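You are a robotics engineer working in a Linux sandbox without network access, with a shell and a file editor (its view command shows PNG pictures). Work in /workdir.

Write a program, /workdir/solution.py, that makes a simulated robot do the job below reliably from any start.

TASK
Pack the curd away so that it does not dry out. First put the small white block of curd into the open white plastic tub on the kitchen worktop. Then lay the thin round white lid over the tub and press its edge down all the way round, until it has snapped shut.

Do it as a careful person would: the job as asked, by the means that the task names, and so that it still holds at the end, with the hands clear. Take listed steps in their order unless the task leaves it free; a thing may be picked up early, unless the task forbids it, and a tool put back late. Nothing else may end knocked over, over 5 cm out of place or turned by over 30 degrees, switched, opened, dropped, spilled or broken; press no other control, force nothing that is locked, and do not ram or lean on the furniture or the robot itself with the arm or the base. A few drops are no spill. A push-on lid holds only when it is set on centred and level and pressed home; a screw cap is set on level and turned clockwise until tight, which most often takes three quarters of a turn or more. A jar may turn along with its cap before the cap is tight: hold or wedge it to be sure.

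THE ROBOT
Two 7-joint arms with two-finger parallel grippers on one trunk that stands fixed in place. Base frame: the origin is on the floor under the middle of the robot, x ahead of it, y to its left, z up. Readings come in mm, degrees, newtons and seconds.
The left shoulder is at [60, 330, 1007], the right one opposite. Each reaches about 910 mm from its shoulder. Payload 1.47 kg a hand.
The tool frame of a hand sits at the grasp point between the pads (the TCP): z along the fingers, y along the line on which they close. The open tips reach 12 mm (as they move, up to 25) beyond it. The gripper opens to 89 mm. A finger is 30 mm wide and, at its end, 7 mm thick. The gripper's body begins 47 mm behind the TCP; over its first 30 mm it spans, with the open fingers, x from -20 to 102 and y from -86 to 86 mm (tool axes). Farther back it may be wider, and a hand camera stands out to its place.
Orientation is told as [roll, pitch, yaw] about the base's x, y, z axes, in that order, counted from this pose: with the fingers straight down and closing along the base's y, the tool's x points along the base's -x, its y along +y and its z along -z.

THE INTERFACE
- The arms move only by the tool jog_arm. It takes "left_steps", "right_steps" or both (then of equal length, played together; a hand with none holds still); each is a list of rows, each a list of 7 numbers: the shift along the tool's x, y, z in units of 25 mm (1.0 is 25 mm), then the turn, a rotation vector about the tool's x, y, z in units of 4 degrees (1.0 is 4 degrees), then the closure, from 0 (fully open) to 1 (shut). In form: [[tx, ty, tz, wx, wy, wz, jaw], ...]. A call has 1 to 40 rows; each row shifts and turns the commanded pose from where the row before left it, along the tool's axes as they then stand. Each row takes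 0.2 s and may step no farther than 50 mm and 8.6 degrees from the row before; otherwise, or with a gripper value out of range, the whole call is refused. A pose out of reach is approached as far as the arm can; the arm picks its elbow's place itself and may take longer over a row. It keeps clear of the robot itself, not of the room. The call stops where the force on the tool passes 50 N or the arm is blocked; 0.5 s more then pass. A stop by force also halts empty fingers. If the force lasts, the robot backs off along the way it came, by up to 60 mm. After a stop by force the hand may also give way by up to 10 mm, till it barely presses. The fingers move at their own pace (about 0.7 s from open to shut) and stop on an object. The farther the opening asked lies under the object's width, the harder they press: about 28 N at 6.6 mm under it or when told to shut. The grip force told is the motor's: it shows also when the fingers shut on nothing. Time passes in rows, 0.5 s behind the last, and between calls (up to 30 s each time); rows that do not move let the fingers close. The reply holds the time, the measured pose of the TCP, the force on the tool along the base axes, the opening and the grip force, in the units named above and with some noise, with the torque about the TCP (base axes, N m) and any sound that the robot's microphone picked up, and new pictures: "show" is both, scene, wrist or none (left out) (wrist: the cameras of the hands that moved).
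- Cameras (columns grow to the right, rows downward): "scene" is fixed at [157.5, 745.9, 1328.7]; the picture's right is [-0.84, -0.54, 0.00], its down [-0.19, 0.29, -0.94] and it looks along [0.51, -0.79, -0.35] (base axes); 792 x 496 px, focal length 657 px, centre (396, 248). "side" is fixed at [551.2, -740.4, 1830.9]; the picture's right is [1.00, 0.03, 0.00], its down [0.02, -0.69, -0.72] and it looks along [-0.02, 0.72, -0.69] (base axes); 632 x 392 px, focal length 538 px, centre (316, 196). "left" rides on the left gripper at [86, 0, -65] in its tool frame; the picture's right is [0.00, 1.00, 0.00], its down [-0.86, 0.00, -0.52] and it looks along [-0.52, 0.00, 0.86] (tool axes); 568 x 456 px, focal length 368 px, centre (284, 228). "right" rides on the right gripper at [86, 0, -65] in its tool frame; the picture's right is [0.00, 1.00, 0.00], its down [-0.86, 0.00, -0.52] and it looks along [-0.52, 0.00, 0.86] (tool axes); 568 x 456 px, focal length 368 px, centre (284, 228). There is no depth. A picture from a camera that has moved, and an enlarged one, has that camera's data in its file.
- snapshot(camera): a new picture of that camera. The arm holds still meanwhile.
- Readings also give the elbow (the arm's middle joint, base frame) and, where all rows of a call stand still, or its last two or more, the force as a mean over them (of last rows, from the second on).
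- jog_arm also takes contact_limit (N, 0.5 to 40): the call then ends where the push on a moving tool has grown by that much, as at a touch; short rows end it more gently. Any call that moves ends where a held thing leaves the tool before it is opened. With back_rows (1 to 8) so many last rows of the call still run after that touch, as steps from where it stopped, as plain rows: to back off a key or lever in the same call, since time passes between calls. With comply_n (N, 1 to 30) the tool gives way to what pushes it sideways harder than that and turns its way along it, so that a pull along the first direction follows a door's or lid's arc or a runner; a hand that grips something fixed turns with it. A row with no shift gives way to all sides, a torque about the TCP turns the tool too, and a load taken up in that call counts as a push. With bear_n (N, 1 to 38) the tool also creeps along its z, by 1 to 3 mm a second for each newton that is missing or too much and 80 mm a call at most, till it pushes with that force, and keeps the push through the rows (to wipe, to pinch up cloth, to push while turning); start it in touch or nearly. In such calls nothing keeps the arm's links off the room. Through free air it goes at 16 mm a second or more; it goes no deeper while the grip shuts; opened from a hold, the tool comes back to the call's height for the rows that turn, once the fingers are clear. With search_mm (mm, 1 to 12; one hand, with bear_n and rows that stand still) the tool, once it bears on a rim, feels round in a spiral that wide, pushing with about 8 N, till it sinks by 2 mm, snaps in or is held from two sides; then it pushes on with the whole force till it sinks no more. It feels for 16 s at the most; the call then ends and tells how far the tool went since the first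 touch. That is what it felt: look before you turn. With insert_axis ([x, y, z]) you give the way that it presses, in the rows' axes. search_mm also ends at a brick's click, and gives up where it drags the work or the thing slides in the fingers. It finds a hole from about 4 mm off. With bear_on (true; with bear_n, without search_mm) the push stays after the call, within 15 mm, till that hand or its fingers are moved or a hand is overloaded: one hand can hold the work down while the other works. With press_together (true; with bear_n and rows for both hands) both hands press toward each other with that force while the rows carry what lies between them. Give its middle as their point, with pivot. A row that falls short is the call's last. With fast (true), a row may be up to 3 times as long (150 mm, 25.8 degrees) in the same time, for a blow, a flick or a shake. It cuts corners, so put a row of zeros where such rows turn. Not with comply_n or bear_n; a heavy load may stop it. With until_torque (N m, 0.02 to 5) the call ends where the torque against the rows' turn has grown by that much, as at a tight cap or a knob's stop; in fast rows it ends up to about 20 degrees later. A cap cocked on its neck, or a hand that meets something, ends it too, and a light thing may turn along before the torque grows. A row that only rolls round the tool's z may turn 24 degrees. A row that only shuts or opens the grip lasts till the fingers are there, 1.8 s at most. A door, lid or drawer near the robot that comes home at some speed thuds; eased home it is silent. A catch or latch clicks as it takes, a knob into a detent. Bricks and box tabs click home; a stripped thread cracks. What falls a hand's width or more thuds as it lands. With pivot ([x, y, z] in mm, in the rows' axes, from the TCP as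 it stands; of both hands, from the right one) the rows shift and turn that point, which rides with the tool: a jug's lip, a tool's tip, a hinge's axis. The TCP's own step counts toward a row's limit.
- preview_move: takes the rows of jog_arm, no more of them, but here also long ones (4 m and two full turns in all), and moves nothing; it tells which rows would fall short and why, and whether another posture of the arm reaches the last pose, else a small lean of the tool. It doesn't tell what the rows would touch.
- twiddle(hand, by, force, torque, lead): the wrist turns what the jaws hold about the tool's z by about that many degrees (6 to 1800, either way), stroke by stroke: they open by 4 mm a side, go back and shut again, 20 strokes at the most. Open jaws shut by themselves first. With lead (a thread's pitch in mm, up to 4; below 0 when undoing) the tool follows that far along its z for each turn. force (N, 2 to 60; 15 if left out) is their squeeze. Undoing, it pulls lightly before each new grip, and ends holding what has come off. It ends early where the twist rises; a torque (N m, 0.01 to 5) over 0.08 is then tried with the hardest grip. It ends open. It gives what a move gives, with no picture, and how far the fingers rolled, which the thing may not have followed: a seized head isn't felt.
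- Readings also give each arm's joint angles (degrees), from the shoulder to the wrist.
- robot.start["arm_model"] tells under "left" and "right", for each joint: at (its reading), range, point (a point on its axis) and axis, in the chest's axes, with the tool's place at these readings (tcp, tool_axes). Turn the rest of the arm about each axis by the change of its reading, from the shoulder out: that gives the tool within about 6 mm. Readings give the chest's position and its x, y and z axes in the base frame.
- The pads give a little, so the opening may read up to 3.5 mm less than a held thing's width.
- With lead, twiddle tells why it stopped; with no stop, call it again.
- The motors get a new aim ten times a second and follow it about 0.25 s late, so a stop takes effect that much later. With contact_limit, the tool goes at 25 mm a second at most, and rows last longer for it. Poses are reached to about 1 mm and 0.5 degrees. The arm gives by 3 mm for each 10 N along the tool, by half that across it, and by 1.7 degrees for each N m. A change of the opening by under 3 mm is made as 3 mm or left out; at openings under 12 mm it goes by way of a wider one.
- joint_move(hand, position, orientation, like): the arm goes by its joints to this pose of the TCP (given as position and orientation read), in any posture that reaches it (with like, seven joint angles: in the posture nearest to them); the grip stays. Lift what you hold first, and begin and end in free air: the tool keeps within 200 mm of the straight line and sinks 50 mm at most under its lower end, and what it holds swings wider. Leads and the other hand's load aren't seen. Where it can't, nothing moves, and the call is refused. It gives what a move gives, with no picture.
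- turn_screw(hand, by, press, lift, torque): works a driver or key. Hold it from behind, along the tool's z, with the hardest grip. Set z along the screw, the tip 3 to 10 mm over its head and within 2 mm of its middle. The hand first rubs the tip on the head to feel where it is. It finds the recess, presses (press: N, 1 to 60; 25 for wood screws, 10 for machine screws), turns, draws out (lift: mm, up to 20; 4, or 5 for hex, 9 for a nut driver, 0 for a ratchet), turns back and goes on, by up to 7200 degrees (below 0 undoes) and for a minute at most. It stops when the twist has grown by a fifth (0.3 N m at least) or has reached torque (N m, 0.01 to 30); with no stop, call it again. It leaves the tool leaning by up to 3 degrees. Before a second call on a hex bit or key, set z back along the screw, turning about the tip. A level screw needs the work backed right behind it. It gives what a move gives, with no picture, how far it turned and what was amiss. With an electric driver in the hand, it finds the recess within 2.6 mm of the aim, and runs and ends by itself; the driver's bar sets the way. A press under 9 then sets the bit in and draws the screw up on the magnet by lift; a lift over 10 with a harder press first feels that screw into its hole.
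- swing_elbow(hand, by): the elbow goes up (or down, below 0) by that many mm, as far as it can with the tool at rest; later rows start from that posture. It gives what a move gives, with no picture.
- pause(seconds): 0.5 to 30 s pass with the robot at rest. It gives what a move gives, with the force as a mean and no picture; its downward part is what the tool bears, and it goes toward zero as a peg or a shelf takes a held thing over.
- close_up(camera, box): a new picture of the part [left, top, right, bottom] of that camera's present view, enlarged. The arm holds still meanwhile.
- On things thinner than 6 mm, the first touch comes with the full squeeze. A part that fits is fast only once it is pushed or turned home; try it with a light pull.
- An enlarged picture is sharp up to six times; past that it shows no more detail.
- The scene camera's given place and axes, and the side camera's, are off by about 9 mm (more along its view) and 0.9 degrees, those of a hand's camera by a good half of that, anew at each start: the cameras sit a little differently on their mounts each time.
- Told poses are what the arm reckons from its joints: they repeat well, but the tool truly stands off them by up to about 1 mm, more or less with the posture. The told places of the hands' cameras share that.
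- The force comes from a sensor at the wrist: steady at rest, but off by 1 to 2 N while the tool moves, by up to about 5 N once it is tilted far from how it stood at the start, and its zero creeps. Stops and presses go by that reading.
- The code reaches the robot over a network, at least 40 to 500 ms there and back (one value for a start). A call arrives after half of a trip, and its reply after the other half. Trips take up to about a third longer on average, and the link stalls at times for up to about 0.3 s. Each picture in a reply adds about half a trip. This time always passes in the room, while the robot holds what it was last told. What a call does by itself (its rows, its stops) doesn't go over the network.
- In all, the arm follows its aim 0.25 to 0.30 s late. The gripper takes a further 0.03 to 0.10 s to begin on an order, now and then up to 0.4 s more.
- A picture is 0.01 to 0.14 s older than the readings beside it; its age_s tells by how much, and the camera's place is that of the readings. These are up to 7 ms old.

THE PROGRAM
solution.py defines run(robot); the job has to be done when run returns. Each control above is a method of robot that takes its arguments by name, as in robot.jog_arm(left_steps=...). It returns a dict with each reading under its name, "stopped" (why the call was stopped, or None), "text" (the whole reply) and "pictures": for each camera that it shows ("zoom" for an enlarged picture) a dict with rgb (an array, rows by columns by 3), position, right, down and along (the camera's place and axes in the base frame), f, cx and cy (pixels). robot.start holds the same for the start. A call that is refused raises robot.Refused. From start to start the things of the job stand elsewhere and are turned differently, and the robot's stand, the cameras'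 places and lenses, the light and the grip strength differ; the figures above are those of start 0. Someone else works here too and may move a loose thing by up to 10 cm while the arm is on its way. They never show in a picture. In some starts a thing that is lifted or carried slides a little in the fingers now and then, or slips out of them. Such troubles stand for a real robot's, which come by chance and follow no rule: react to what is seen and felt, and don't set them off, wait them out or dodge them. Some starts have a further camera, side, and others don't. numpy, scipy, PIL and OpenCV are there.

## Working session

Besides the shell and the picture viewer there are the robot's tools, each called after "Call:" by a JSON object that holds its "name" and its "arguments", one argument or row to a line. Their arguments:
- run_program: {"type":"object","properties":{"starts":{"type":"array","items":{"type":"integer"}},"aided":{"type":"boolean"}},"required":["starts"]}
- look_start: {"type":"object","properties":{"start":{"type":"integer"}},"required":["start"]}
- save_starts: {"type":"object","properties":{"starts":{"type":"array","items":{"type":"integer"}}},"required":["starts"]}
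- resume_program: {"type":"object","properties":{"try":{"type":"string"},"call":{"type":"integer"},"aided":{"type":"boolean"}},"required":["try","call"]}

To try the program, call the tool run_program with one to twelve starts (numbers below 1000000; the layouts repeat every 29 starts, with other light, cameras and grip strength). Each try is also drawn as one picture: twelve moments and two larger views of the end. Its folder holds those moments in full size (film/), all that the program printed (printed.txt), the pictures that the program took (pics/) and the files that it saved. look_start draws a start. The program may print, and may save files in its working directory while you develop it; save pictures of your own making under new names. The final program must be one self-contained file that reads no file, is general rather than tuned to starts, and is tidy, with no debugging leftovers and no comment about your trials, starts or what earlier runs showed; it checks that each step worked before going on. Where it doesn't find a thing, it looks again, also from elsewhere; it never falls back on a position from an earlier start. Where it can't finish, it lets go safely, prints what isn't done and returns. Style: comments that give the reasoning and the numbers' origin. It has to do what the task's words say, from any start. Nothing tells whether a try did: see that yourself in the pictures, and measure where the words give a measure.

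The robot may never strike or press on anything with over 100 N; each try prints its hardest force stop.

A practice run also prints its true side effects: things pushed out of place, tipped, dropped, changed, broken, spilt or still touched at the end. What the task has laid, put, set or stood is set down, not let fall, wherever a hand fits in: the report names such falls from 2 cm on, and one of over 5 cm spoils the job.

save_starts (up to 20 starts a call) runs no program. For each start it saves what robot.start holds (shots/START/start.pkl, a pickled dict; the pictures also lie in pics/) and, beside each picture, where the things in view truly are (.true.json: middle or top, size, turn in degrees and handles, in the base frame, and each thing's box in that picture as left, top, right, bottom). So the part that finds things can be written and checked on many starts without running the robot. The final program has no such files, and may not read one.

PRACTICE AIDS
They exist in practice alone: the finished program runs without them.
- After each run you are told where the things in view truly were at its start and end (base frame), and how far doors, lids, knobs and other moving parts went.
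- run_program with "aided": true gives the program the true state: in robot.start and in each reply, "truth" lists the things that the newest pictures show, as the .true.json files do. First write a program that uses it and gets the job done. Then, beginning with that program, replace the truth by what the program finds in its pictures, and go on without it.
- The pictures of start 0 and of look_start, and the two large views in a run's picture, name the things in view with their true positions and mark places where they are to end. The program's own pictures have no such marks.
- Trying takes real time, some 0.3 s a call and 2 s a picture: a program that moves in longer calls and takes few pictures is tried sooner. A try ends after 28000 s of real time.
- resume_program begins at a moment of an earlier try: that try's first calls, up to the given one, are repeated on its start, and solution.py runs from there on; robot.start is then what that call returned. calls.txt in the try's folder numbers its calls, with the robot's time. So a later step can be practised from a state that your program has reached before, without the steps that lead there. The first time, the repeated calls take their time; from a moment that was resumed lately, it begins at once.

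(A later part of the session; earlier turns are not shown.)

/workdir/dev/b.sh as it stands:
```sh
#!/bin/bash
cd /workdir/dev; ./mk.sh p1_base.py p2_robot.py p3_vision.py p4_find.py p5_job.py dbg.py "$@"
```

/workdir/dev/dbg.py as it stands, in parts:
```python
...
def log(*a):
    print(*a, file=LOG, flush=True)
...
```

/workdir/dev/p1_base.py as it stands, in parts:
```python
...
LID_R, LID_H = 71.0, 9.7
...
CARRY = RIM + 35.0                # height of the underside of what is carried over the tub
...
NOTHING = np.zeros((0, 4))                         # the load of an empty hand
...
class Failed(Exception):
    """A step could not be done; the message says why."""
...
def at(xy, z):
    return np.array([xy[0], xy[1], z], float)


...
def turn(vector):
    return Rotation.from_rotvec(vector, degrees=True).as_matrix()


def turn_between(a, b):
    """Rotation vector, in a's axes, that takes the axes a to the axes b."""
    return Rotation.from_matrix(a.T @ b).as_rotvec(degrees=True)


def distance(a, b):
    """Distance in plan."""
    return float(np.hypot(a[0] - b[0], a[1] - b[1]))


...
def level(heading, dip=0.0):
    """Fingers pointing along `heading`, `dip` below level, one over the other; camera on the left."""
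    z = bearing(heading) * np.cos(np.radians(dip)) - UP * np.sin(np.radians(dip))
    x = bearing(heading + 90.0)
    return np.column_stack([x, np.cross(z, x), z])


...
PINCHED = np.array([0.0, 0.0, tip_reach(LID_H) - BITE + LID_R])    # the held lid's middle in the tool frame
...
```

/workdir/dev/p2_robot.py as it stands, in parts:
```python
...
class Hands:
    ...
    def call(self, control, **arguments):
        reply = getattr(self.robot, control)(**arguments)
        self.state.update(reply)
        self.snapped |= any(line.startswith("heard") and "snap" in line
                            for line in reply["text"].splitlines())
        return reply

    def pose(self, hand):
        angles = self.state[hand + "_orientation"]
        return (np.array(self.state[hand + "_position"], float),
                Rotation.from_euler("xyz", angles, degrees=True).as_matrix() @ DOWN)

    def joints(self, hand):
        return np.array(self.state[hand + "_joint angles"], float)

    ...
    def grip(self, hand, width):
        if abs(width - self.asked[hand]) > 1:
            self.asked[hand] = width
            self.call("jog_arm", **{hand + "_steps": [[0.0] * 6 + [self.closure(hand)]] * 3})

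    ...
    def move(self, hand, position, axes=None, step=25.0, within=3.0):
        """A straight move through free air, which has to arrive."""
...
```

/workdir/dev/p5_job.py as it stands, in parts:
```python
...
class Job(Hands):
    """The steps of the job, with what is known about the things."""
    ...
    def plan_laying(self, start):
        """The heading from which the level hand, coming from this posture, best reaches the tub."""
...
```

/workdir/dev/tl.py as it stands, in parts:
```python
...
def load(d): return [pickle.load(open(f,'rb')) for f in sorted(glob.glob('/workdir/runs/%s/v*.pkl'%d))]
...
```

Call:
{"name": "run_program", "arguments": {
  "starts": [1021,1024,1025,1026,1027,1028,1029,1030,1031,1032,1033,1034],
  "aided": true
}}

```text
start 1021: the program ran to its end; ended at 429 s after 219 calls; force stops 0; side effects: none; picture: runs/071_start1021/film.png
truly, at the start (base frame, mm): curd block middle [701.0, 295.0, 850.0], turned 91.0 degrees; cream tub middle [686.0, 129.0, 891.0], turned 82.0 degrees; stereo tuning knob middle [777.0, 278.0, 1020.0], turned to 0.0 degrees (shut 0.0, open 270.0); stereo volume knob middle [778.0, 373.0, 1020.0], turned to 0.0 degrees (shut 0.0, open 240.0)
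truly, at the end (base frame, mm): curd block middle [700.0, 109.0, 854.0], turned 36.0 degrees; cream tub middle [678.0, 126.0, 891.0], turned 85.0 degrees; cream tub cap middle [678.0, 126.0, 952.0], turned -177.0 degrees; stereo tuning knob middle [777.0, 278.0, 1020.0], turned to 0.0 degrees (shut 0.0, open 270.0); stereo volume knob middle [778.0, 373.0, 1020.0], turned to 0.0 degrees (shut 0.0, open 240.0)
truly, parts that move: stereo tuning knob turns from 0 (shut) to 270 (open) degrees: 0 at the start, 0 to 0 on the way, 0 at the end; stereo volume knob turns from 0 (shut) to 240 (open) degrees: 0 at the start, 0 to 0 on the way, 0 at the end; far kitchen drawer slides from 0 (shut) to 343 (open) mm: 0 at the start, 0 to 0 on the way, 0 at the end; far cassette flap turns from 0 (shut) to 38 (open) degrees: -0 at the start, -0 to -0 on the way, -0 at the end; stereo power knob turns from 0 (shut) to 70 (open) degrees: 0 at the start, 0 to 0 on the way, 0 at the end; near cassette flap turns from 0 (shut) to 38 (open) degrees: -0 at the start, -0 to -0 on the way, -0 at the end; middle kitchen drawer slides from 0 (shut) to 343 (open) mm: 0 at the start, 0 to 0 on the way, 0 at the end; near kitchen drawer slides from 0 (shut) to 343 (open) mm: 0 at the start, 0 to 0 on the way, 0 at the end
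Trying again: what the left hand held slipped out.
The curd is in the tub; the lid has snapped shut and is pressed down all the way round.

start 1024: the program ran to its end; ended at 429 s after 209 calls; force stops 0; side effects: none; picture: runs/071_start1024/film.png
truly, at the start (base frame, mm): curd block middle [791.0, 43.0, 850.0], turned -168.0 degrees; cream tub middle [603.0, 77.0, 891.0], turned 9.0 degrees; cream tub cap middle [630.0, -150.0, 835.0], turned 180.0 degrees
truly, at the end (base frame, mm): curd block middle [584.0, 71.0, 854.0], turned -179.0 degrees; cream tub middle [604.0, 73.0, 891.0], turned 0.0 degrees; cream tub cap middle [604.0, 73.0, 951.0], turned 177.0 degrees
truly, parts that move: stereo tuning knob turns from 0 (shut) to 270 (open) degrees: 0 at the start, 0 to 0 on the way, 0 at the end; far kitchen drawer slides from 0 (shut) to 343 (open) mm: 0 at the start, 0 to 0 on the way, 0 at the end; stereo volume knob turns from 0 (shut) to 240 (open) degrees: 0 at the start, 0 to 0 on the way, 0 at the end; stereo power knob turns from 0 (shut) to 70 (open) degrees: 0 at the start, 0 to 0 on the way, 0 at the end; far cassette flap turns from 0 (shut) to 38 (open) degrees: -0 at the start, -0 to -0 on the way, -0 at the end; near cassette flap turns from 0 (shut) to 38 (open) degrees: -0 at the start, -0 to -0 on the way, -0 at the end; middle kitchen drawer slides from 0 (shut) to 343 (open) mm: 0 at the start, 0 to 0 on the way, 0 at the end
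The curd is in the tub; the lid has snapped shut and is pressed down all the way round.

start 1025: the program ran to its end; ended at 357 s after 192 calls; force stops 0; side effects: none; picture: runs/071_start1025/film.png
truly, at the start (base frame, mm): curd block middle [734.0, 174.0, 850.0], turned -174.0 degrees; cream tub middle [747.0, -57.0, 891.0], turned 102.0 degrees
truly, at the end (base frame, mm): curd block middle [734.0, 7.0, 854.0], turned -24.0 degrees; cheese tub top [718.0, 14.0, 834.0], turned 100.0 degrees; cream tub middle [718.0, 14.0, 891.0], turned 100.0 degrees; cream tub cap middle [718.0, 14.0, 951.0], turned 175.0 degrees
truly, parts that move: stereo tuning knob turns from 0 (shut) to 270 (open) degrees: 0 at the start, 0 to 0 on the way, 0 at the end; far cassette flap turns from 0 (shut) to 38 (open) degrees: -0 at the start, -0 to -0 on the way, -0 at the end; stereo volume knob turns from 0 (shut) to 240 (open) degrees: 0 at the start, 0 to 0 on the way, 0 at the end; stereo power knob turns from 0 (shut) to 70 (open) degrees: 0 at the start, 0 to 0 on the way, 0 at the end; near cassette flap turns from 0 (shut) to 38 (open) degrees: -0 at the start, -0 to -0 on the way, -0 at the end; far kitchen drawer slides from 0 (shut) to 343 (open) mm: 0 at the start, 0 to 0 on the way, 0 at the end; middle kitchen drawer slides from 0 (shut) to 343 (open) mm: 0 at the start, 0 to 0 on the way, 0 at the end
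Trying again: the tub is no longer where it was.
The curd is in the tub; the lid has snapped shut and is pressed down all the way round.

start 1026: the program ran to its end; ended at 390 s after 190 calls; force stops 0; side effects: none; picture: runs/071_start1026/film.png
truly, at the start (base frame, mm): curd block middle [654.0, 239.0, 850.0], turned 59.0 degrees; cream tub middle [602.0, 22.0, 891.0], turned -109.0 degrees; stereo tuning knob middle [777.0, 146.0, 1020.0], turned to 0.0 degrees (shut 0.0, open 270.0)
truly, at the end (base frame, mm): curd block middle [589.0, 12.0, 853.0], turned 62.0 degrees; cream tub middle [602.0, 18.0, 891.0], turned -109.0 degrees; cream tub cap middle [602.0, 18.0, 951.0], turned -179.0 degrees; stereo tuning knob middle [777.0, 146.0, 1020.0], turned to 0.0 degrees (shut 0.0, open 270.0)
truly, parts that move: stereo tuning knob turns from 0 (shut) to 270 (open) degrees: 0 at the start, 0 to 0 on the way, 0 at the end; far kitchen drawer slides from 0 (shut) to 343 (open) mm: 0 at the start, 0 to 0 on the way, 0 at the end; stereo volume knob turns from 0 (shut) to 240 (open) degrees: 0 at the start, 0 to 0 on the way, 0 at the end; stereo power knob turns from 0 (shut) to 70 (open) degrees: 0 at the start, 0 to 0 on the way, 0 at the end; far cassette flap turns from 0 (shut) to 38 (open) degrees: -0 at the start, -0 to -0 on the way, -0 at the end; near cassette flap turns from 0 (shut) to 38 (open) degrees: -0 at the start, -0 to -0 on the way, -0 at the end; middle kitchen drawer slides from 0 (shut) to 343 (open) mm: 0 at the start, 0 to 0 on the way, 0 at the end; near kitchen drawer slides from 0 (shut) to 343 (open) mm: 0 at the start, 0 to 0 on the way, 0 at the end
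Trying again: what the left hand held slipped out.
The curd is in the tub; the lid has snapped shut and is pressed down all the way round.

start 1027: the program ran to its end; ended at 343 s after 188 calls; force stops 0; side effects: none; picture: runs/071_start1027/film.png
truly, at the start (base frame, mm): curd block middle [585.0, 365.0, 850.0], turned 127.0 degrees; cream tub middle [670.0, 122.0, 891.0], turned 115.0 degrees; cream tub cap middle [630.0, -100.0, 835.0], turned 180.0 degrees
truly, at the end (base frame, mm): curd block middle [662.0, 146.0, 860.0], turned 19.0 degrees; cream tub middle [671.0, 122.0, 891.0], turned 114.0 degrees; cream tub cap middle [671.0, 122.0, 951.0], turned 179.0 degrees
truly, parts that move: far kitchen drawer slides from 0 (shut) to 343 (open) mm: 0 at the start, 0 to 0 on the way, 0 at the end; stereo tuning knob turns from 0 (shut) to 270 (open) degrees: 0 at the start, 0 to 0 on the way, 0 at the end; stereo volume knob turns from 0 (shut) to 240 (open) degrees: 0 at the start, 0 to 0 on the way, 0 at the end; far cassette flap turns from 0 (shut) to 38 (open) degrees: -0 at the start, -0 to -0 on the way, -0 at the end; stereo power knob turns from 0 (shut) to 70 (open) degrees: 0 at the start, 0 to 0 on the way, 0 at the end; near cassette flap turns from 0 (shut) to 38 (open) degrees: -0 at the start, -0 to -0 on the way, -0 at the end; middle kitchen drawer slides from 0 (shut) to 343 (open) mm: 0 at the start, 0 to 0 on the way, 0 at the end; near kitchen drawer slides from 0 (shut) to 343 (open) mm: 0 at the start, 0 to 0 on the way, 0 at the end
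Trying again: what the left hand held slipped out.
The curd is in the tub; the lid has snapped shut and is pressed down all the way round.

start 1028: the program ran to its end; ended at 362 s after 187 calls; force stops 0; side effects: none; picture: runs/071_start1028/film.png
truly, at the start (base frame, mm): curd block middle [557.0, 356.0, 850.0], turned 105.0 degrees; cream tub middle [656.0, 111.0, 891.0], turned 64.0 degrees
truly, at the end (base frame, mm): curd block middle [646.0, 98.0, 854.0], turned 128.0 degrees; cream tub middle [662.0, 111.0, 891.0], turned 66.0 degrees; cream tub cap middle [662.0, 111.0, 951.0], turned -179.0 degrees
truly, parts that move: far kitchen drawer slides from 0 (shut) to 343 (open) mm: 0 at the start, 0 to 0 on the way, 0 at the end; stereo tuning knob turns from 0 (shut) to 270 (open) degrees: 0 at the start, 0 to 0 on the way, 0 at the end; stereo volume knob turns from 0 (shut) to 240 (open) degrees: 0 at the start, 0 to 0 on the way, 0 at the end; far cassette flap turns from 0 (shut) to 38 (open) degrees: -0 at the start, -0 to -0 on the way, -0 at the end; stereo power knob turns from 0 (shut) to 70 (open) degrees: 0 at the start, 0 to 0 on the way, 0 at the end; near cassette flap turns from 0 (shut) to 38 (open) degrees: -0 at the start, -0 to -0 on the way, -0 at the end; middle kitchen drawer slides from 0 (shut) to 343 (open) mm: 0 at the start, 0 to 0 on the way, 0 at the end; near kitchen drawer slides from 0 (shut) to 343 (open) mm: 0 at the start, 0 to 0 on the way, 0 at the end
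The curd is in the tub; the lid has snapped shut and is pressed down all the way round.

start 1029: the program ran to its end; ended at 381 s after 172 calls; force stops 0; side effects: none; picture: runs/071_start1029/film.png
truly, at the start (base frame, mm): curd block middle [628.0, 113.0, 850.0], turned -68.0 degrees; cheese tub top [626.0, -28.0, 834.0], turned -176.0 degrees; cream tub middle [626.0, -28.0, 891.0], turned -176.0 degrees; honey jar lid middle [610.0, 389.0, 936.0], turned -120.0 degrees; cream tub cap middle [630.0, -200.0, 835.0], turned 180.0 degrees; stereo volume knob middle [777.0, 169.0, 1020.0], turned to 0.0 degrees (shut 0.0, open 240.0); stereo tuning knob middle [777.0, 74.0, 1020.0], turned to 0.0 degrees (shut 0.0, open 270.0)
truly, at the end (base frame, mm): curd block middle [605.0, -17.0, 854.0], turned -68.0 degrees; cheese tub top [624.0, -29.0, 834.0], turned -176.0 degrees; cream tub middle [624.0, -29.0, 891.0], turned -176.0 degrees; cream tub cap middle [623.0, -29.0, 952.0], turned -179.0 degrees; stereo volume knob middle [777.0, 169.0, 1020.0], turned to 0.0 degrees (shut 0.0, open 240.0); stereo tuning knob middle [777.0, 74.0, 1020.0], turned to 0.0 degrees (shut 0.0, open 270.0)
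truly, parts that move: stereo volume knob turns from 0 (shut) to 240 (open) degrees: 0 at the start, 0 to 0 on the way, 0 at the end; stereo tuning knob turns from 0 (shut) to 270 (open) degrees: 0 at the start, 0 to 0 on the way, 0 at the end; far cassette flap turns from 0 (shut) to 38 (open) degrees: -0 at the start, -0 to -0 on the way, -0 at the end; far kitchen drawer slides from 0 (shut) to 343 (open) mm: 0 at the start, 0 to 0 on the way, 0 at the end; stereo power knob turns from 0 (shut) to 70 (open) degrees: 0 at the start, 0 to 0 on the way, 0 at the end; near cassette flap turns from 0 (shut) to 38 (open) degrees: -0 at the start, -0 to -0 on the way, -0 at the end; middle kitchen drawer slides from 0 (shut) to 343 (open) mm: 0 at the start, 0 to 0 on the way, 0 at the end
Trying again: the curd is no longer where it was.
The curd is in the tub; the lid has snapped shut and is pressed down all the way round.

start 1030: the program ran to its end; ended at 334 s after 167 calls; force stops 0; side effects: none; picture: runs/071_start1030/film.png
truly, at the start (base frame, mm): curd block middle [791.0, 89.0, 850.0], turned -37.0 degrees; cream tub middle [633.0, 80.0, 891.0], turned -30.0 degrees; stereo tuning knob middle [777.0, 203.0, 1020.0], turned to 0.0 degrees (shut 0.0, open 270.0)
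truly, at the end (base frame, mm): curd block middle [636.0, 49.0, 854.0], turned -72.0 degrees; cream tub middle [635.0, 77.0, 891.0], turned -29.0 degrees; cream tub cap middle [635.0, 77.0, 951.0], turned 180.0 degrees; stereo tuning knob middle [777.0, 203.0, 1020.0], turned to 0.0 degrees (shut 0.0, open 270.0)
truly, parts that move: stereo tuning knob turns from 0 (shut) to 270 (open) degrees: 0 at the start, 0 to 0 on the way, 0 at the end; far kitchen drawer slides from 0 (shut) to 343 (open) mm: 0 at the start, 0 to 0 on the way, 0 at the end; stereo volume knob turns from 0 (shut) to 240 (open) degrees: 0 at the start, 0 to 0 on the way, 0 at the end; far cassette flap turns from 0 (shut) to 38 (open) degrees: -0 at the start, -0 to -0 on the way, -0 at the end; stereo power knob turns from 0 (shut) to 70 (open) degrees: 0 at the start, 0 to 0 on the way, 0 at the end; near cassette flap turns from 0 (shut) to 38 (open) degrees: -0 at the start, -0 to -0 on the way, -0 at the end; middle kitchen drawer slides from 0 (shut) to 343 (open) mm: 0 at the start, 0 to 0 on the way, 0 at the end
The curd is in the tub; the lid has snapped shut and is pressed down all the way round.

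start 1031: the program ran to its end; ended at 390 s after 208 calls; force stops 0; side effects: none; picture: runs/071_start1031/film.png
truly, at the start (base frame, mm): curd block middle [712.0, 261.0, 850.0], turned 171.0 degrees; cream tub middle [701.0, 24.0, 891.0], turned 98.0 degrees
truly, at the end (base frame, mm): curd block middle [704.0, 21.0, 854.0], turned -135.0 degrees; cream tub middle [702.0, 24.0, 891.0], turned 100.0 degrees; cream tub cap middle [702.0, 24.0, 951.0], turned -174.0 degrees
truly, parts that move: stereo tuning knob turns from 0 (shut) to 270 (open) degrees: 0 at the start, 0 to 0 on the way, 0 at the end; stereo volume knob turns from 0 (shut) to 240 (open) degrees: 0 at the start, 0 to 0 on the way, 0 at the end; far cassette flap turns from 0 (shut) to 38 (open) degrees: -0 at the start, -0 to -0 on the way, -0 at the end; stereo power knob turns from 0 (shut) to 70 (open) degrees: 0 at the start, 0 to 0 on the way, 0 at the end; near cassette flap turns from 0 (shut) to 38 (open) degrees: -0 at the start, -0 to -0 on the way, -0 at the end; middle kitchen drawer slides from 0 (shut) to 343 (open) mm: 0 at the start, 0 to 0 on the way, 0 at the end; far kitchen drawer slides from 0 (shut) to 343 (open) mm: 0 at the start, 0 to 0 on the way, 0 at the end; near kitchen drawer slides from 0 (shut) to 343 (open) mm: 0 at the start, 0 to 0 on the way, 0 at the end
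The curd is in the tub; the lid has snapped shut and is pressed down all the way round.

start 1032: the program ran to its end; ended at 417 s after 202 calls; force stops 0; side effects: none; picture: runs/071_start1032/film.png
truly, at the start (base frame, mm): curd block middle [719.0, 370.0, 850.0], turned -168.0 degrees; cream tub middle [676.0, 33.0, 891.0], turned 80.0 degrees
truly, at the end (base frame, mm): curd block middle [660.0, 58.0, 859.0], turned -155.0 degrees; cream tub middle [676.0, 29.0, 891.0], turned 78.0 degrees; cream tub cap middle [676.0, 29.0, 951.0], turned -175.0 degrees
truly, parts that move: far kitchen drawer slides from 0 (shut) to 343 (open) mm: 0 at the start, 0 to 0 on the way, 0 at the end; stereo tuning knob turns from 0 (shut) to 270 (open) degrees: 0 at the start, 0 to 0 on the way, 0 at the end; stereo volume knob turns from 0 (shut) to 240 (open) degrees: 0 at the start, 0 to 0 on the way, 0 at the end; far cassette flap turns from 0 (shut) to 38 (open) degrees: -0 at the start, -0 to -0 on the way, -0 at the end; stereo power knob turns from 0 (shut) to 70 (open) degrees: 0 at the start, 0 to 0 on the way, 0 at the end; near cassette flap turns from 0 (shut) to 38 (open) degrees: -0 at the start, -0 to -0 on the way, -0 at the end; middle kitchen drawer slides from 0 (shut) to 343 (open) mm: 0 at the start, 0 to 0 on the way, 0 at the end; near kitchen drawer slides from 0 (shut) to 343 (open) mm: 0 at the start, 0 to 0 on the way, 0 at the end
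The curd is in the tub; the lid has snapped shut and is pressed down all the way round.

start 1033: the program ran to its end; ended at 340 s after 158 calls; force stops 0; side effects: none; picture: runs/071_start1033/film.png
truly, at the start (base frame, mm): curd block middle [740.0, 283.0, 850.0], turned -176.0 degrees; cheese tub top [611.0, 156.0, 834.0], turned -73.0 degrees; cream tub middle [611.0, 156.0, 891.0], turned -73.0 degrees
truly, at the end (base frame, mm): curd block middle [603.0, 141.0, 854.0], turned -157.0 degrees; cheese tub top [613.0, 153.0, 834.0], turned -73.0 degrees; cream tub middle [613.0, 153.0, 891.0], turned -73.0 degrees; cream tub cap middle [613.0, 153.0, 951.0], turned 178.0 degrees
truly, parts that move: far kitchen drawer slides from 0 (shut) to 343 (open) mm: 0 at the start, 0 to 0 on the way, 0 at the end; stereo tuning knob turns from 0 (shut) to 270 (open) degrees: 0 at the start, 0 to 0 on the way, 0 at the end; stereo volume knob turns from 0 (shut) to 240 (open) degrees: 0 at the start, 0 to 0 on the way, 0 at the end; far cassette flap turns from 0 (shut) to 38 (open) degrees: -0 at the start, -0 to -0 on the way, -0 at the end; stereo power knob turns from 0 (shut) to 70 (open) degrees: 0 at the start, 0 to 0 on the way, 0 at the end; near cassette flap turns from 0 (shut) to 38 (open) degrees: -0 at the start, -0 to -0 on the way, -0 at the end; middle kitchen drawer slides from 0 (shut) to 343 (open) mm: 0 at the start, 0 to 0 on the way, 0 at the end
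The curd is in the tub; the lid has snapped shut and is pressed down all the way round.

start 1034: the program ran to its end; ended at 344 s after 160 calls; force stops 0; side effects: none; picture: runs/071_start1034/film.png
truly, at the start (base frame, mm): curd block middle [682.0, 324.0, 850.0], turned 53.0 degrees; cream tub middle [669.0, 157.0, 891.0], turned -34.0 degrees; honey jar lid middle [610.0, 511.0, 936.0], turned -120.0 degrees
truly, at the end (base frame, mm): curd block middle [670.0, 155.0, 854.0], turned 52.0 degrees; cream tub middle [669.0, 154.0, 891.0], turned -34.0 degrees; honey jar lid middle [610.0, 511.0, 936.0], turned -120.0 degrees
truly, parts that move: far kitchen drawer slides from 0 (shut) to 343 (open) mm: 0 at the start, 0 to 0 on the way, 0 at the end; stereo tuning knob turns from 0 (shut) to 270 (open) degrees: 0 at the start, 0 to 0 on the way, 0 at the end; stereo volume knob turns from 0 (shut) to 240 (open) degrees: 0 at the start, 0 to 0 on the way, 0 at the end; stereo power knob turns from 0 (shut) to 70 (open) degrees: 0 at the start, 0 to 0 on the way, 0 at the end; far cassette flap turns from 0 (shut) to 38 (open) degrees: -0 at the start, -0 to -0 on the way, -0 at the end; near cassette flap turns from 0 (shut) to 38 (open) degrees: -0 at the start, -0 to -0 on the way, -0 at the end; middle kitchen drawer slides from 0 (shut) to 343 (open) mm: 0 at the start, 0 to 0 on the way, 0 at the end; near kitchen drawer slides from 0 (shut) to 343 (open) mm: 0 at the start, 0 to 0 on the way, 0 at the end
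The curd is in the tub; the lid has snapped shut and is pressed down all the way round.
```

```bash
cd /workdir/runs; ls -d 06[0-9]_start* 07*_start* | grep -v '^06[3467]\|^070\|^068' | wc -l; cat $(ls -d 06[01259]_start*/log.txt 071*/log.txt) | grep -E '^FAILED' | cut -c8-70 | sed -E 's/\[.*//' | sort | uniq -c | sort -nr; for d in 06[01259]_start* 071*; do echo $(grep -c 'seat_lid>rub' $d/log.txt); done | sort -n | uniq -c | tr '\n' ';'; echo; for d in 06[01259]_start* 071*; do echo $(grep -c '^astray' $d/log.txt); done | sort -n | uniq -c | tr '\n' ';'; echo; grep -l 'right hand held slipped' 0[56]*/log.txt 07*/log.txt; cat 06[01259]_start*/log.txt 071*/log.txt | grep -oE ' F [-0-9.,]+' | awk '{split($2,a,","); f=sqrt(a[1]^2+a[2]^2+a[3]^2); if(f>m)m=f} END{print "max F",m}'
```

```text
58
     24 the curd is no longer where it was
     11 what the left hand held slipped out
     11 the curd lies where no hand fits
      8 the fingers closed on nothing
      4 the curd is not to be found
      2 the tub is no longer where it was
      1 the tub stands where the lid cannot be brought
     30 0;     26 4;      2 8;
      2 0;     27 3;     23 4;      6 5;
056_start13/log.txt
057_start13/log.txt
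059_start13/log.txt
max F 28.2004
```

```bash
cd /workdir/dev; cat > drop.py <<'E'
_lay = Job.lay_lid
_DROP = [1]
def _dropping(self):
    if not _DROP[0]: return _lay(self)
    _DROP[0] = 0
    rng = np.random.default_rng(int(self.robot.start['pictures']['left']['rgb'].sum()))
    f = rng.uniform(0.35, 0.95)
    heading = self.plan_laying(self.joints('right')); axes = level(heading)
    goal = at(self.room.tub, CARRY + LID_H / 2) - axes @ PINCHED
    p, now = self.pose('right'); axes = now @ turn(f * turn_between(now, axes))
    self.move('right', p + f * (goal - p), axes, step=15.0)
    log('DROP', f, distance(self.pose('right')[0] + axes @ PINCHED, self.room.tub))
    self.grip('right', 30.0); self.grip('right', 0.0)
    self.load['right'], self.knocked = NOTHING, True
    self.call('pause', seconds=1.0)
    raise Failed('dropped on purpose')
Job.lay_lid = _dropping
_until = Job.until_done
Job.until_done = lambda self, step, tries: _until(self, step, min(tries, 9))
E
./b.sh drop.py
```

```text
(no output)
```

Call:
{"name": "run_program", "arguments": {
  "starts": [2011,2012,2013,2014,2015,2016,2017,2018],
  "aided": true
}}

```text
start 2011: the program ran to its end; ended at 607 s after 297 calls; force stops 0; side effects: none; picture: runs/072_start2011/film.png
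truly, at the start (base frame, mm): curd block middle [734.0, 174.0, 850.0], turned -174.0 degrees; cream tub middle [747.0, -57.0, 891.0], turned 102.0 degrees
truly, at the end (base frame, mm): curd block middle [756.0, -76.0, 854.0], turned -41.0 degrees; cream tub middle [734.0, -64.0, 891.0], turned 97.0 degrees
truly, parts that move: stereo tuning knob turns from 0 (shut) to 270 (open) degrees: 0 at the start, 0 to 0 on the way, 0 at the end; far cassette flap turns from 0 (shut) to 38 (open) degrees: -0 at the start, -0 to -0 on the way, -0 at the end; stereo volume knob turns from 0 (shut) to 240 (open) degrees: 0 at the start, 0 to 0 on the way, 0 at the end; stereo power knob turns from 0 (shut) to 70 (open) degrees: 0 at the start, 0 to 0 on the way, 0 at the end; near cassette flap turns from 0 (shut) to 38 (open) degrees: -0 at the start, -0 to -0 on the way, -0 at the end; far kitchen drawer slides from 0 (shut) to 343 (open) mm: 0 at the start, 0 to 0 on the way, 0 at the end; middle kitchen drawer slides from 0 (shut) to 343 (open) mm: 0 at the start, 0 to 0 on the way, 0 at the end; near kitchen drawer slides from 0 (shut) to 343 (open) mm: 0 at the start, 0 to 0 on the way, 0 at the end
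Trying again: the tub is no longer where it was.
Trying again: dropped on purpose.
The curd is in the tub; the lid has snapped shut and is pressed down all the way round.

start 2012: the program ran to its end; ended at 597 s after 312 calls; force stops 0; side effects: none; picture: runs/072_start2012/film.png
truly, at the start (base frame, mm): curd block middle [654.0, 239.0, 850.0], turned 59.0 degrees; cream tub middle [602.0, 22.0, 891.0], turned -108.0 degrees
truly, at the end (base frame, mm): curd block middle [577.0, 17.0, 854.0], turned 55.0 degrees; cream tub middle [588.0, 17.0, 891.0], turned -103.0 degrees; cream tub cap middle [588.0, 17.0, 951.0], turned 171.0 degrees
truly, parts that move: stereo tuning knob turns from 0 (shut) to 270 (open) degrees: 0 at the start, 0 to 0 on the way, 0 at the end; far kitchen drawer slides from 0 (shut) to 343 (open) mm: 0 at the start, 0 to 0 on the way, 0 at the end; stereo volume knob turns from 0 (shut) to 240 (open) degrees: 0 at the start, 0 to 0 on the way, 0 at the end; stereo power knob turns from 0 (shut) to 70 (open) degrees: 0 at the start, 0 to 0 on the way, 0 at the end; far cassette flap turns from 0 (shut) to 38 (open) degrees: -0 at the start, -0 to -0 on the way, -0 at the end; near cassette flap turns from 0 (shut) to 38 (open) degrees: -0 at the start, -0 to -0 on the way, -0 at the end; middle kitchen drawer slides from 0 (shut) to 343 (open) mm: 0 at the start, 0 to 0 on the way, 0 at the end; near kitchen drawer slides from 0 (shut) to 343 (open) mm: 0 at the start, 0 to 0 on the way, 0 at the end
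Trying again: dropped on purpose.
The curd is in the tub; the lid has snapped shut and is pressed down all the way round.

start 2013: the program ran to its end; ended at 398 s after 198 calls; force stops 0; side effects: none; picture: runs/072_start2013/film.png
truly, at the start (base frame, mm): curd block middle [585.0, 365.0, 850.0], turned 127.0 degrees; cheese tub top [670.0, 122.0, 834.0], turned 115.0 degrees; cream tub middle [670.0, 122.0, 891.0], turned 115.0 degrees
truly, at the end (base frame, mm): curd block middle [681.0, 130.0, 854.0], turned 110.0 degrees; cream tub middle [673.0, 119.0, 891.0], turned 115.0 degrees; cream tub cap middle [673.0, 119.0, 951.0], turned -157.0 degrees
truly, parts that move: far kitchen drawer slides from 0 (shut) to 343 (open) mm: 0 at the start, 0 to 0 on the way, 0 at the end; stereo tuning knob turns from 0 (shut) to 270 (open) degrees: 0 at the start, 0 to 0 on the way, 0 at the end; stereo volume knob turns from 0 (shut) to 240 (open) degrees: 0 at the start, 0 to 0 on the way, 0 at the end; far cassette flap turns from 0 (shut) to 38 (open) degrees: -0 at the start, -0 to -0 on the way, -0 at the end; stereo power knob turns from 0 (shut) to 70 (open) degrees: 0 at the start, 0 to 0 on the way, 0 at the end; near cassette flap turns from 0 (shut) to 38 (open) degrees: -0 at the start, -0 to -0 on the way, -0 at the end; middle kitchen drawer slides from 0 (shut) to 343 (open) mm: 0 at the start, 0 to 0 on the way, 0 at the end; near kitchen drawer slides from 0 (shut) to 343 (open) mm: 0 at the start, 0 to 0 on the way, 0 at the end
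Trying again: dropped on purpose.
The curd is in the tub; the lid has snapped shut and is pressed down all the way round.

start 2014: the program ran to its end; ended at 441 s after 218 calls; force stops 0; side effects: none; picture: runs/072_start2014/film.png
truly, at the start (base frame, mm): curd block middle [557.0, 356.0, 850.0], turned 105.0 degrees; cream tub middle [656.0, 111.0, 891.0], turned 64.0 degrees
truly, at the end (base frame, mm): curd block middle [661.0, 98.0, 854.0], turned 115.0 degrees; cream tub middle [662.0, 107.0, 891.0], turned 65.0 degrees; cream tub cap middle [662.0, 107.0, 951.0], turned -138.0 degrees
truly, parts that move: far kitchen drawer slides from 0 (shut) to 343 (open) mm: 0 at the start, 0 to 0 on the way, 0 at the end; stereo tuning knob turns from 0 (shut) to 270 (open) degrees: 0 at the start, 0 to 0 on the way, 0 at the end; stereo volume knob turns from 0 (shut) to 240 (open) degrees: 0 at the start, 0 to 0 on the way, 0 at the end; far cassette flap turns from 0 (shut) to 38 (open) degrees: -0 at the start, -0 to -0 on the way, -0 at the end; stereo power knob turns from 0 (shut) to 70 (open) degrees: 0 at the start, 0 to 0 on the way, 0 at the end; near cassette flap turns from 0 (shut) to 38 (open) degrees: -0 at the start, -0 to -0 on the way, -0 at the end; middle kitchen drawer slides from 0 (shut) to 343 (open) mm: 0 at the start, 0 to 0 on the way, 0 at the end; near kitchen drawer slides from 0 (shut) to 343 (open) mm: 0 at the start, 0 to 0 on the way, 0 at the end
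Trying again: dropped on purpose.
The curd is in the tub; the lid has snapped shut and is pressed down all the way round.

start 2015: the program ran to its end; ended at 423 s after 206 calls; force stops 0; side effects: none; picture: runs/072_start2015/film.png
truly, at the start (base frame, mm): curd block middle [628.0, 113.0, 850.0], turned -68.0 degrees; cream tub middle [626.0, -28.0, 891.0], turned -176.0 degrees; cream tub cap middle [630.0, -200.0, 835.0], turned 180.0 degrees
truly, at the end (base frame, mm): curd block middle [630.0, -33.0, 854.0], turned -59.0 degrees; cream tub middle [622.0, -29.0, 891.0], turned -177.0 degrees; cream tub cap middle [622.0, -29.0, 951.0], turned 142.0 degrees
truly, parts that move: stereo tuning knob turns from 0 (shut) to 270 (open) degrees: 0 at the start, 0 to 0 on the way, 0 at the end; far cassette flap turns from 0 (shut) to 38 (open) degrees: -0 at the start, -0 to -0 on the way, -0 at the end; stereo volume knob turns from 0 (shut) to 240 (open) degrees: 0 at the start, 0 to 0 on the way, 0 at the end; far kitchen drawer slides from 0 (shut) to 343 (open) mm: 0 at the start, 0 to 0 on the way, 0 at the end; stereo power knob turns from 0 (shut) to 70 (open) degrees: 0 at the start, 0 to 0 on the way, 0 at the end; near cassette flap turns from 0 (shut) to 38 (open) degrees: -0 at the start, -0 to -0 on the way, -0 at the end; middle kitchen drawer slides from 0 (shut) to 343 (open) mm: 0 at the start, 0 to 0 on the way, 0 at the end
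Trying again: dropped on purpose.
The curd is in the tub; the lid has snapped shut and is pressed down all the way round.

start 2016: the program ran to its end; ended at 533 s after 249 calls; force stops 0; side effects: none; picture: runs/072_start2016/film.png
truly, at the start (base frame, mm): curd block middle [791.0, 89.0, 850.0], turned -37.0 degrees; cream tub middle [633.0, 80.0, 891.0], turned -30.0 degrees
truly, at the end (base frame, mm): curd block middle [635.0, 76.0, 854.0], turned -37.0 degrees; cream tub middle [635.0, 75.0, 891.0], turned -30.0 degrees; cream tub cap middle [635.0, 75.0, 951.0], turned -165.0 degrees
truly, parts that move: far kitchen drawer slides from 0 (shut) to 343 (open) mm: 0 at the start, 0 to 0 on the way, 0 at the end; stereo tuning knob turns from 0 (shut) to 270 (open) degrees: 0 at the start, 0 to 0 on the way, 0 at the end; stereo volume knob turns from 0 (shut) to 240 (open) degrees: 0 at the start, 0 to 0 on the way, 0 at the end; far cassette flap turns from 0 (shut) to 38 (open) degrees: -0 at the start, -0 to -0 on the way, -0 at the end; stereo power knob turns from 0 (shut) to 70 (open) degrees: 0 at the start, 0 to 0 on the way, 0 at the end; near cassette flap turns from 0 (shut) to 38 (open) degrees: -0 at the start, -0 to -0 on the way, -0 at the end; middle kitchen drawer slides from 0 (shut) to 343 (open) mm: 0 at the start, 0 to 0 on the way, 0 at the end
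Trying again: dropped on purpose.
The curd is in the tub; the lid has snapped shut and is pressed down all the way round.

start 2017: the program ran to its end; ended at 377 s after 182 calls; force stops 0; side effects: none; picture: runs/072_start2017/film.png
truly, at the start (base frame, mm): curd block middle [712.0, 261.0, 850.0], turned 171.0 degrees; cream tub middle [701.0, 24.0, 891.0], turned 98.0 degrees
truly, at the end (base frame, mm): curd block middle [707.0, 14.0, 854.0], turned -133.0 degrees; cream tub middle [700.0, 20.0, 891.0], turned 95.0 degrees; cream tub cap middle [700.0, 20.0, 951.0], turned -179.0 degrees
truly, parts that move: stereo tuning knob turns from 0 (shut) to 270 (open) degrees: 0 at the start, 0 to 0 on the way, 0 at the end; stereo volume knob turns from 0 (shut) to 240 (open) degrees: 0 at the start, 0 to 0 on the way, 0 at the end; far cassette flap turns from 0 (shut) to 38 (open) degrees: -0 at the start, -0 to -0 on the way, -0 at the end; stereo power knob turns from 0 (shut) to 70 (open) degrees: 0 at the start, 0 to 0 on the way, 0 at the end; near cassette flap turns from 0 (shut) to 38 (open) degrees: -0 at the start, -0 to -0 on the way, -0 at the end; middle kitchen drawer slides from 0 (shut) to 343 (open) mm: 0 at the start, 0 to 0 on the way, 0 at the end; far kitchen drawer slides from 0 (shut) to 343 (open) mm: 0 at the start, 0 to 0 on the way, 0 at the end
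Trying again: dropped on purpose.
The curd is in the tub; the lid has snapped shut and is pressed down all the way round.

start 2018: the program ran to its end; ended at 410 s after 206 calls; force stops 0; side effects: none; picture: runs/072_start2018/film.png
truly, at the start (base frame, mm): curd block middle [719.0, 370.0, 850.0], turned -168.0 degrees; cheese tub top [676.0, 33.0, 834.0], turned 80.0 degrees; cream tub middle [676.0, 33.0, 891.0], turned 80.0 degrees
truly, at the end (base frame, mm): curd block middle [677.0, 28.0, 854.0], turned -178.0 degrees; cheese tub top [676.0, 31.0, 834.0], turned 81.0 degrees; cream tub middle [676.0, 31.0, 891.0], turned 81.0 degrees; cream tub cap middle [676.0, 31.0, 951.0], turned 119.0 degrees
truly, parts that move: far kitchen drawer slides from 0 (shut) to 343 (open) mm: 0 at the start, 0 to 0 on the way, 0 at the end; stereo tuning knob turns from 0 (shut) to 270 (open) degrees: 0 at the start, 0 to 0 on the way, 0 at the end; stereo volume knob turns from 0 (shut) to 240 (open) degrees: 0 at the start, 0 to 0 on the way, 0 at the end; far cassette flap turns from 0 (shut) to 38 (open) degrees: -0 at the start, -0 to -0 on the way, -0 at the end; stereo power knob turns from 0 (shut) to 70 (open) degrees: 0 at the start, 0 to 0 on the way, 0 at the end; near cassette flap turns from 0 (shut) to 38 (open) degrees: -0 at the start, -0 to -0 on the way, -0 at the end; middle kitchen drawer slides from 0 (shut) to 343 (open) mm: 0 at the start, 0 to 0 on the way, 0 at the end; near kitchen drawer slides from 0 (shut) to 343 (open) mm: 0 at the start, 0 to 0 on the way, 0 at the end
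Trying again: dropped on purpose.
The curd is in the tub; the lid has snapped shut and is pressed down all the way round.
```

```bash
cd /workdir/runs; for d in 072*; do echo "$d $(grep DROP $d/log.txt | awk '{printf "f=%.2f d=%.0f",$2,$3}') -> $(grep -A40 DROP $d/log.txt | grep picture | head -1 | sed -E 's/^[^|]*\|[^|]*\|//') END $(grep -E 'cap [0-9]' $d/log.txt | tail -1 | sed -E 's/^[^|]*\|[^|]*\|[^|]*\|//') tries $(grep -c ^astray $d/log.txt)"; done
```

```text
072_start2011 f=0.41 d=144 ->  tub 744.0,-58.0,891.0 t0 y100.0 | cap 640.0,-250.0,835.0 t180 y-43.0 END  cap 734.0,-64.0,951.0 t0 y30.0 tries 6
072_start2012 f=0.72 d=68 ->  tub 602.0,22.0,891.0 t0 y-109.0 | cap 621.0,-149.0,835.0 t180 y-155.0 END  cap 588.0,17.0,951.0 t0 y171.0 tries 7
072_start2013 f=0.68 d=71 ->  tub 670.0,122.0,891.0 t0 y115.0 | cap 671.0,-54.0,835.0 t180 y158.0 END  cap 673.0,119.0,951.0 t0 y-157.0 tries 4
072_start2014 f=0.77 d=72 ->  tub 656.0,110.0,891.0 t0 y64.0 | cap 655.0,-58.0,835.0 t180 y139.0 END  cap 662.0,107.0,951.0 t0 y-138.0 tries 4
072_start2015 f=0.70 d=57 ->  tub 625.0,-28.0,891.0 t0 y-176.0 | cap 651.0,-232.0,835.0 t180 y-161.0 END  cap 622.0,-29.0,951.0 t0 y142.0 tries 4
072_start2016 f=0.78 d=62 ->  tub 633.0,80.0,891.0 t0 y-30.0 | cap 619.0,-105.0,835.0 t180 y176.0 END  cap 635.0,75.0,951.0 t0 y-165.0 tries 5
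072_start2017 f=0.86 d=33 ->  tub 701.0,24.0,891.0 t0 y98.0 | cap 716.0,-15.0,954.0 t7 y-178.0 END  cap 700.0,20.0,951.0 t0 y-179.0 tries 4
072_start2018 f=0.41 d=107 ->  tub 676.0,33.0,891.0 t0 y80.0 | cap 713.0,-154.0,835.0 t180 y-119.0 END  cap 676.0,31.0,951.0 t0 y119.0 tries 4
```

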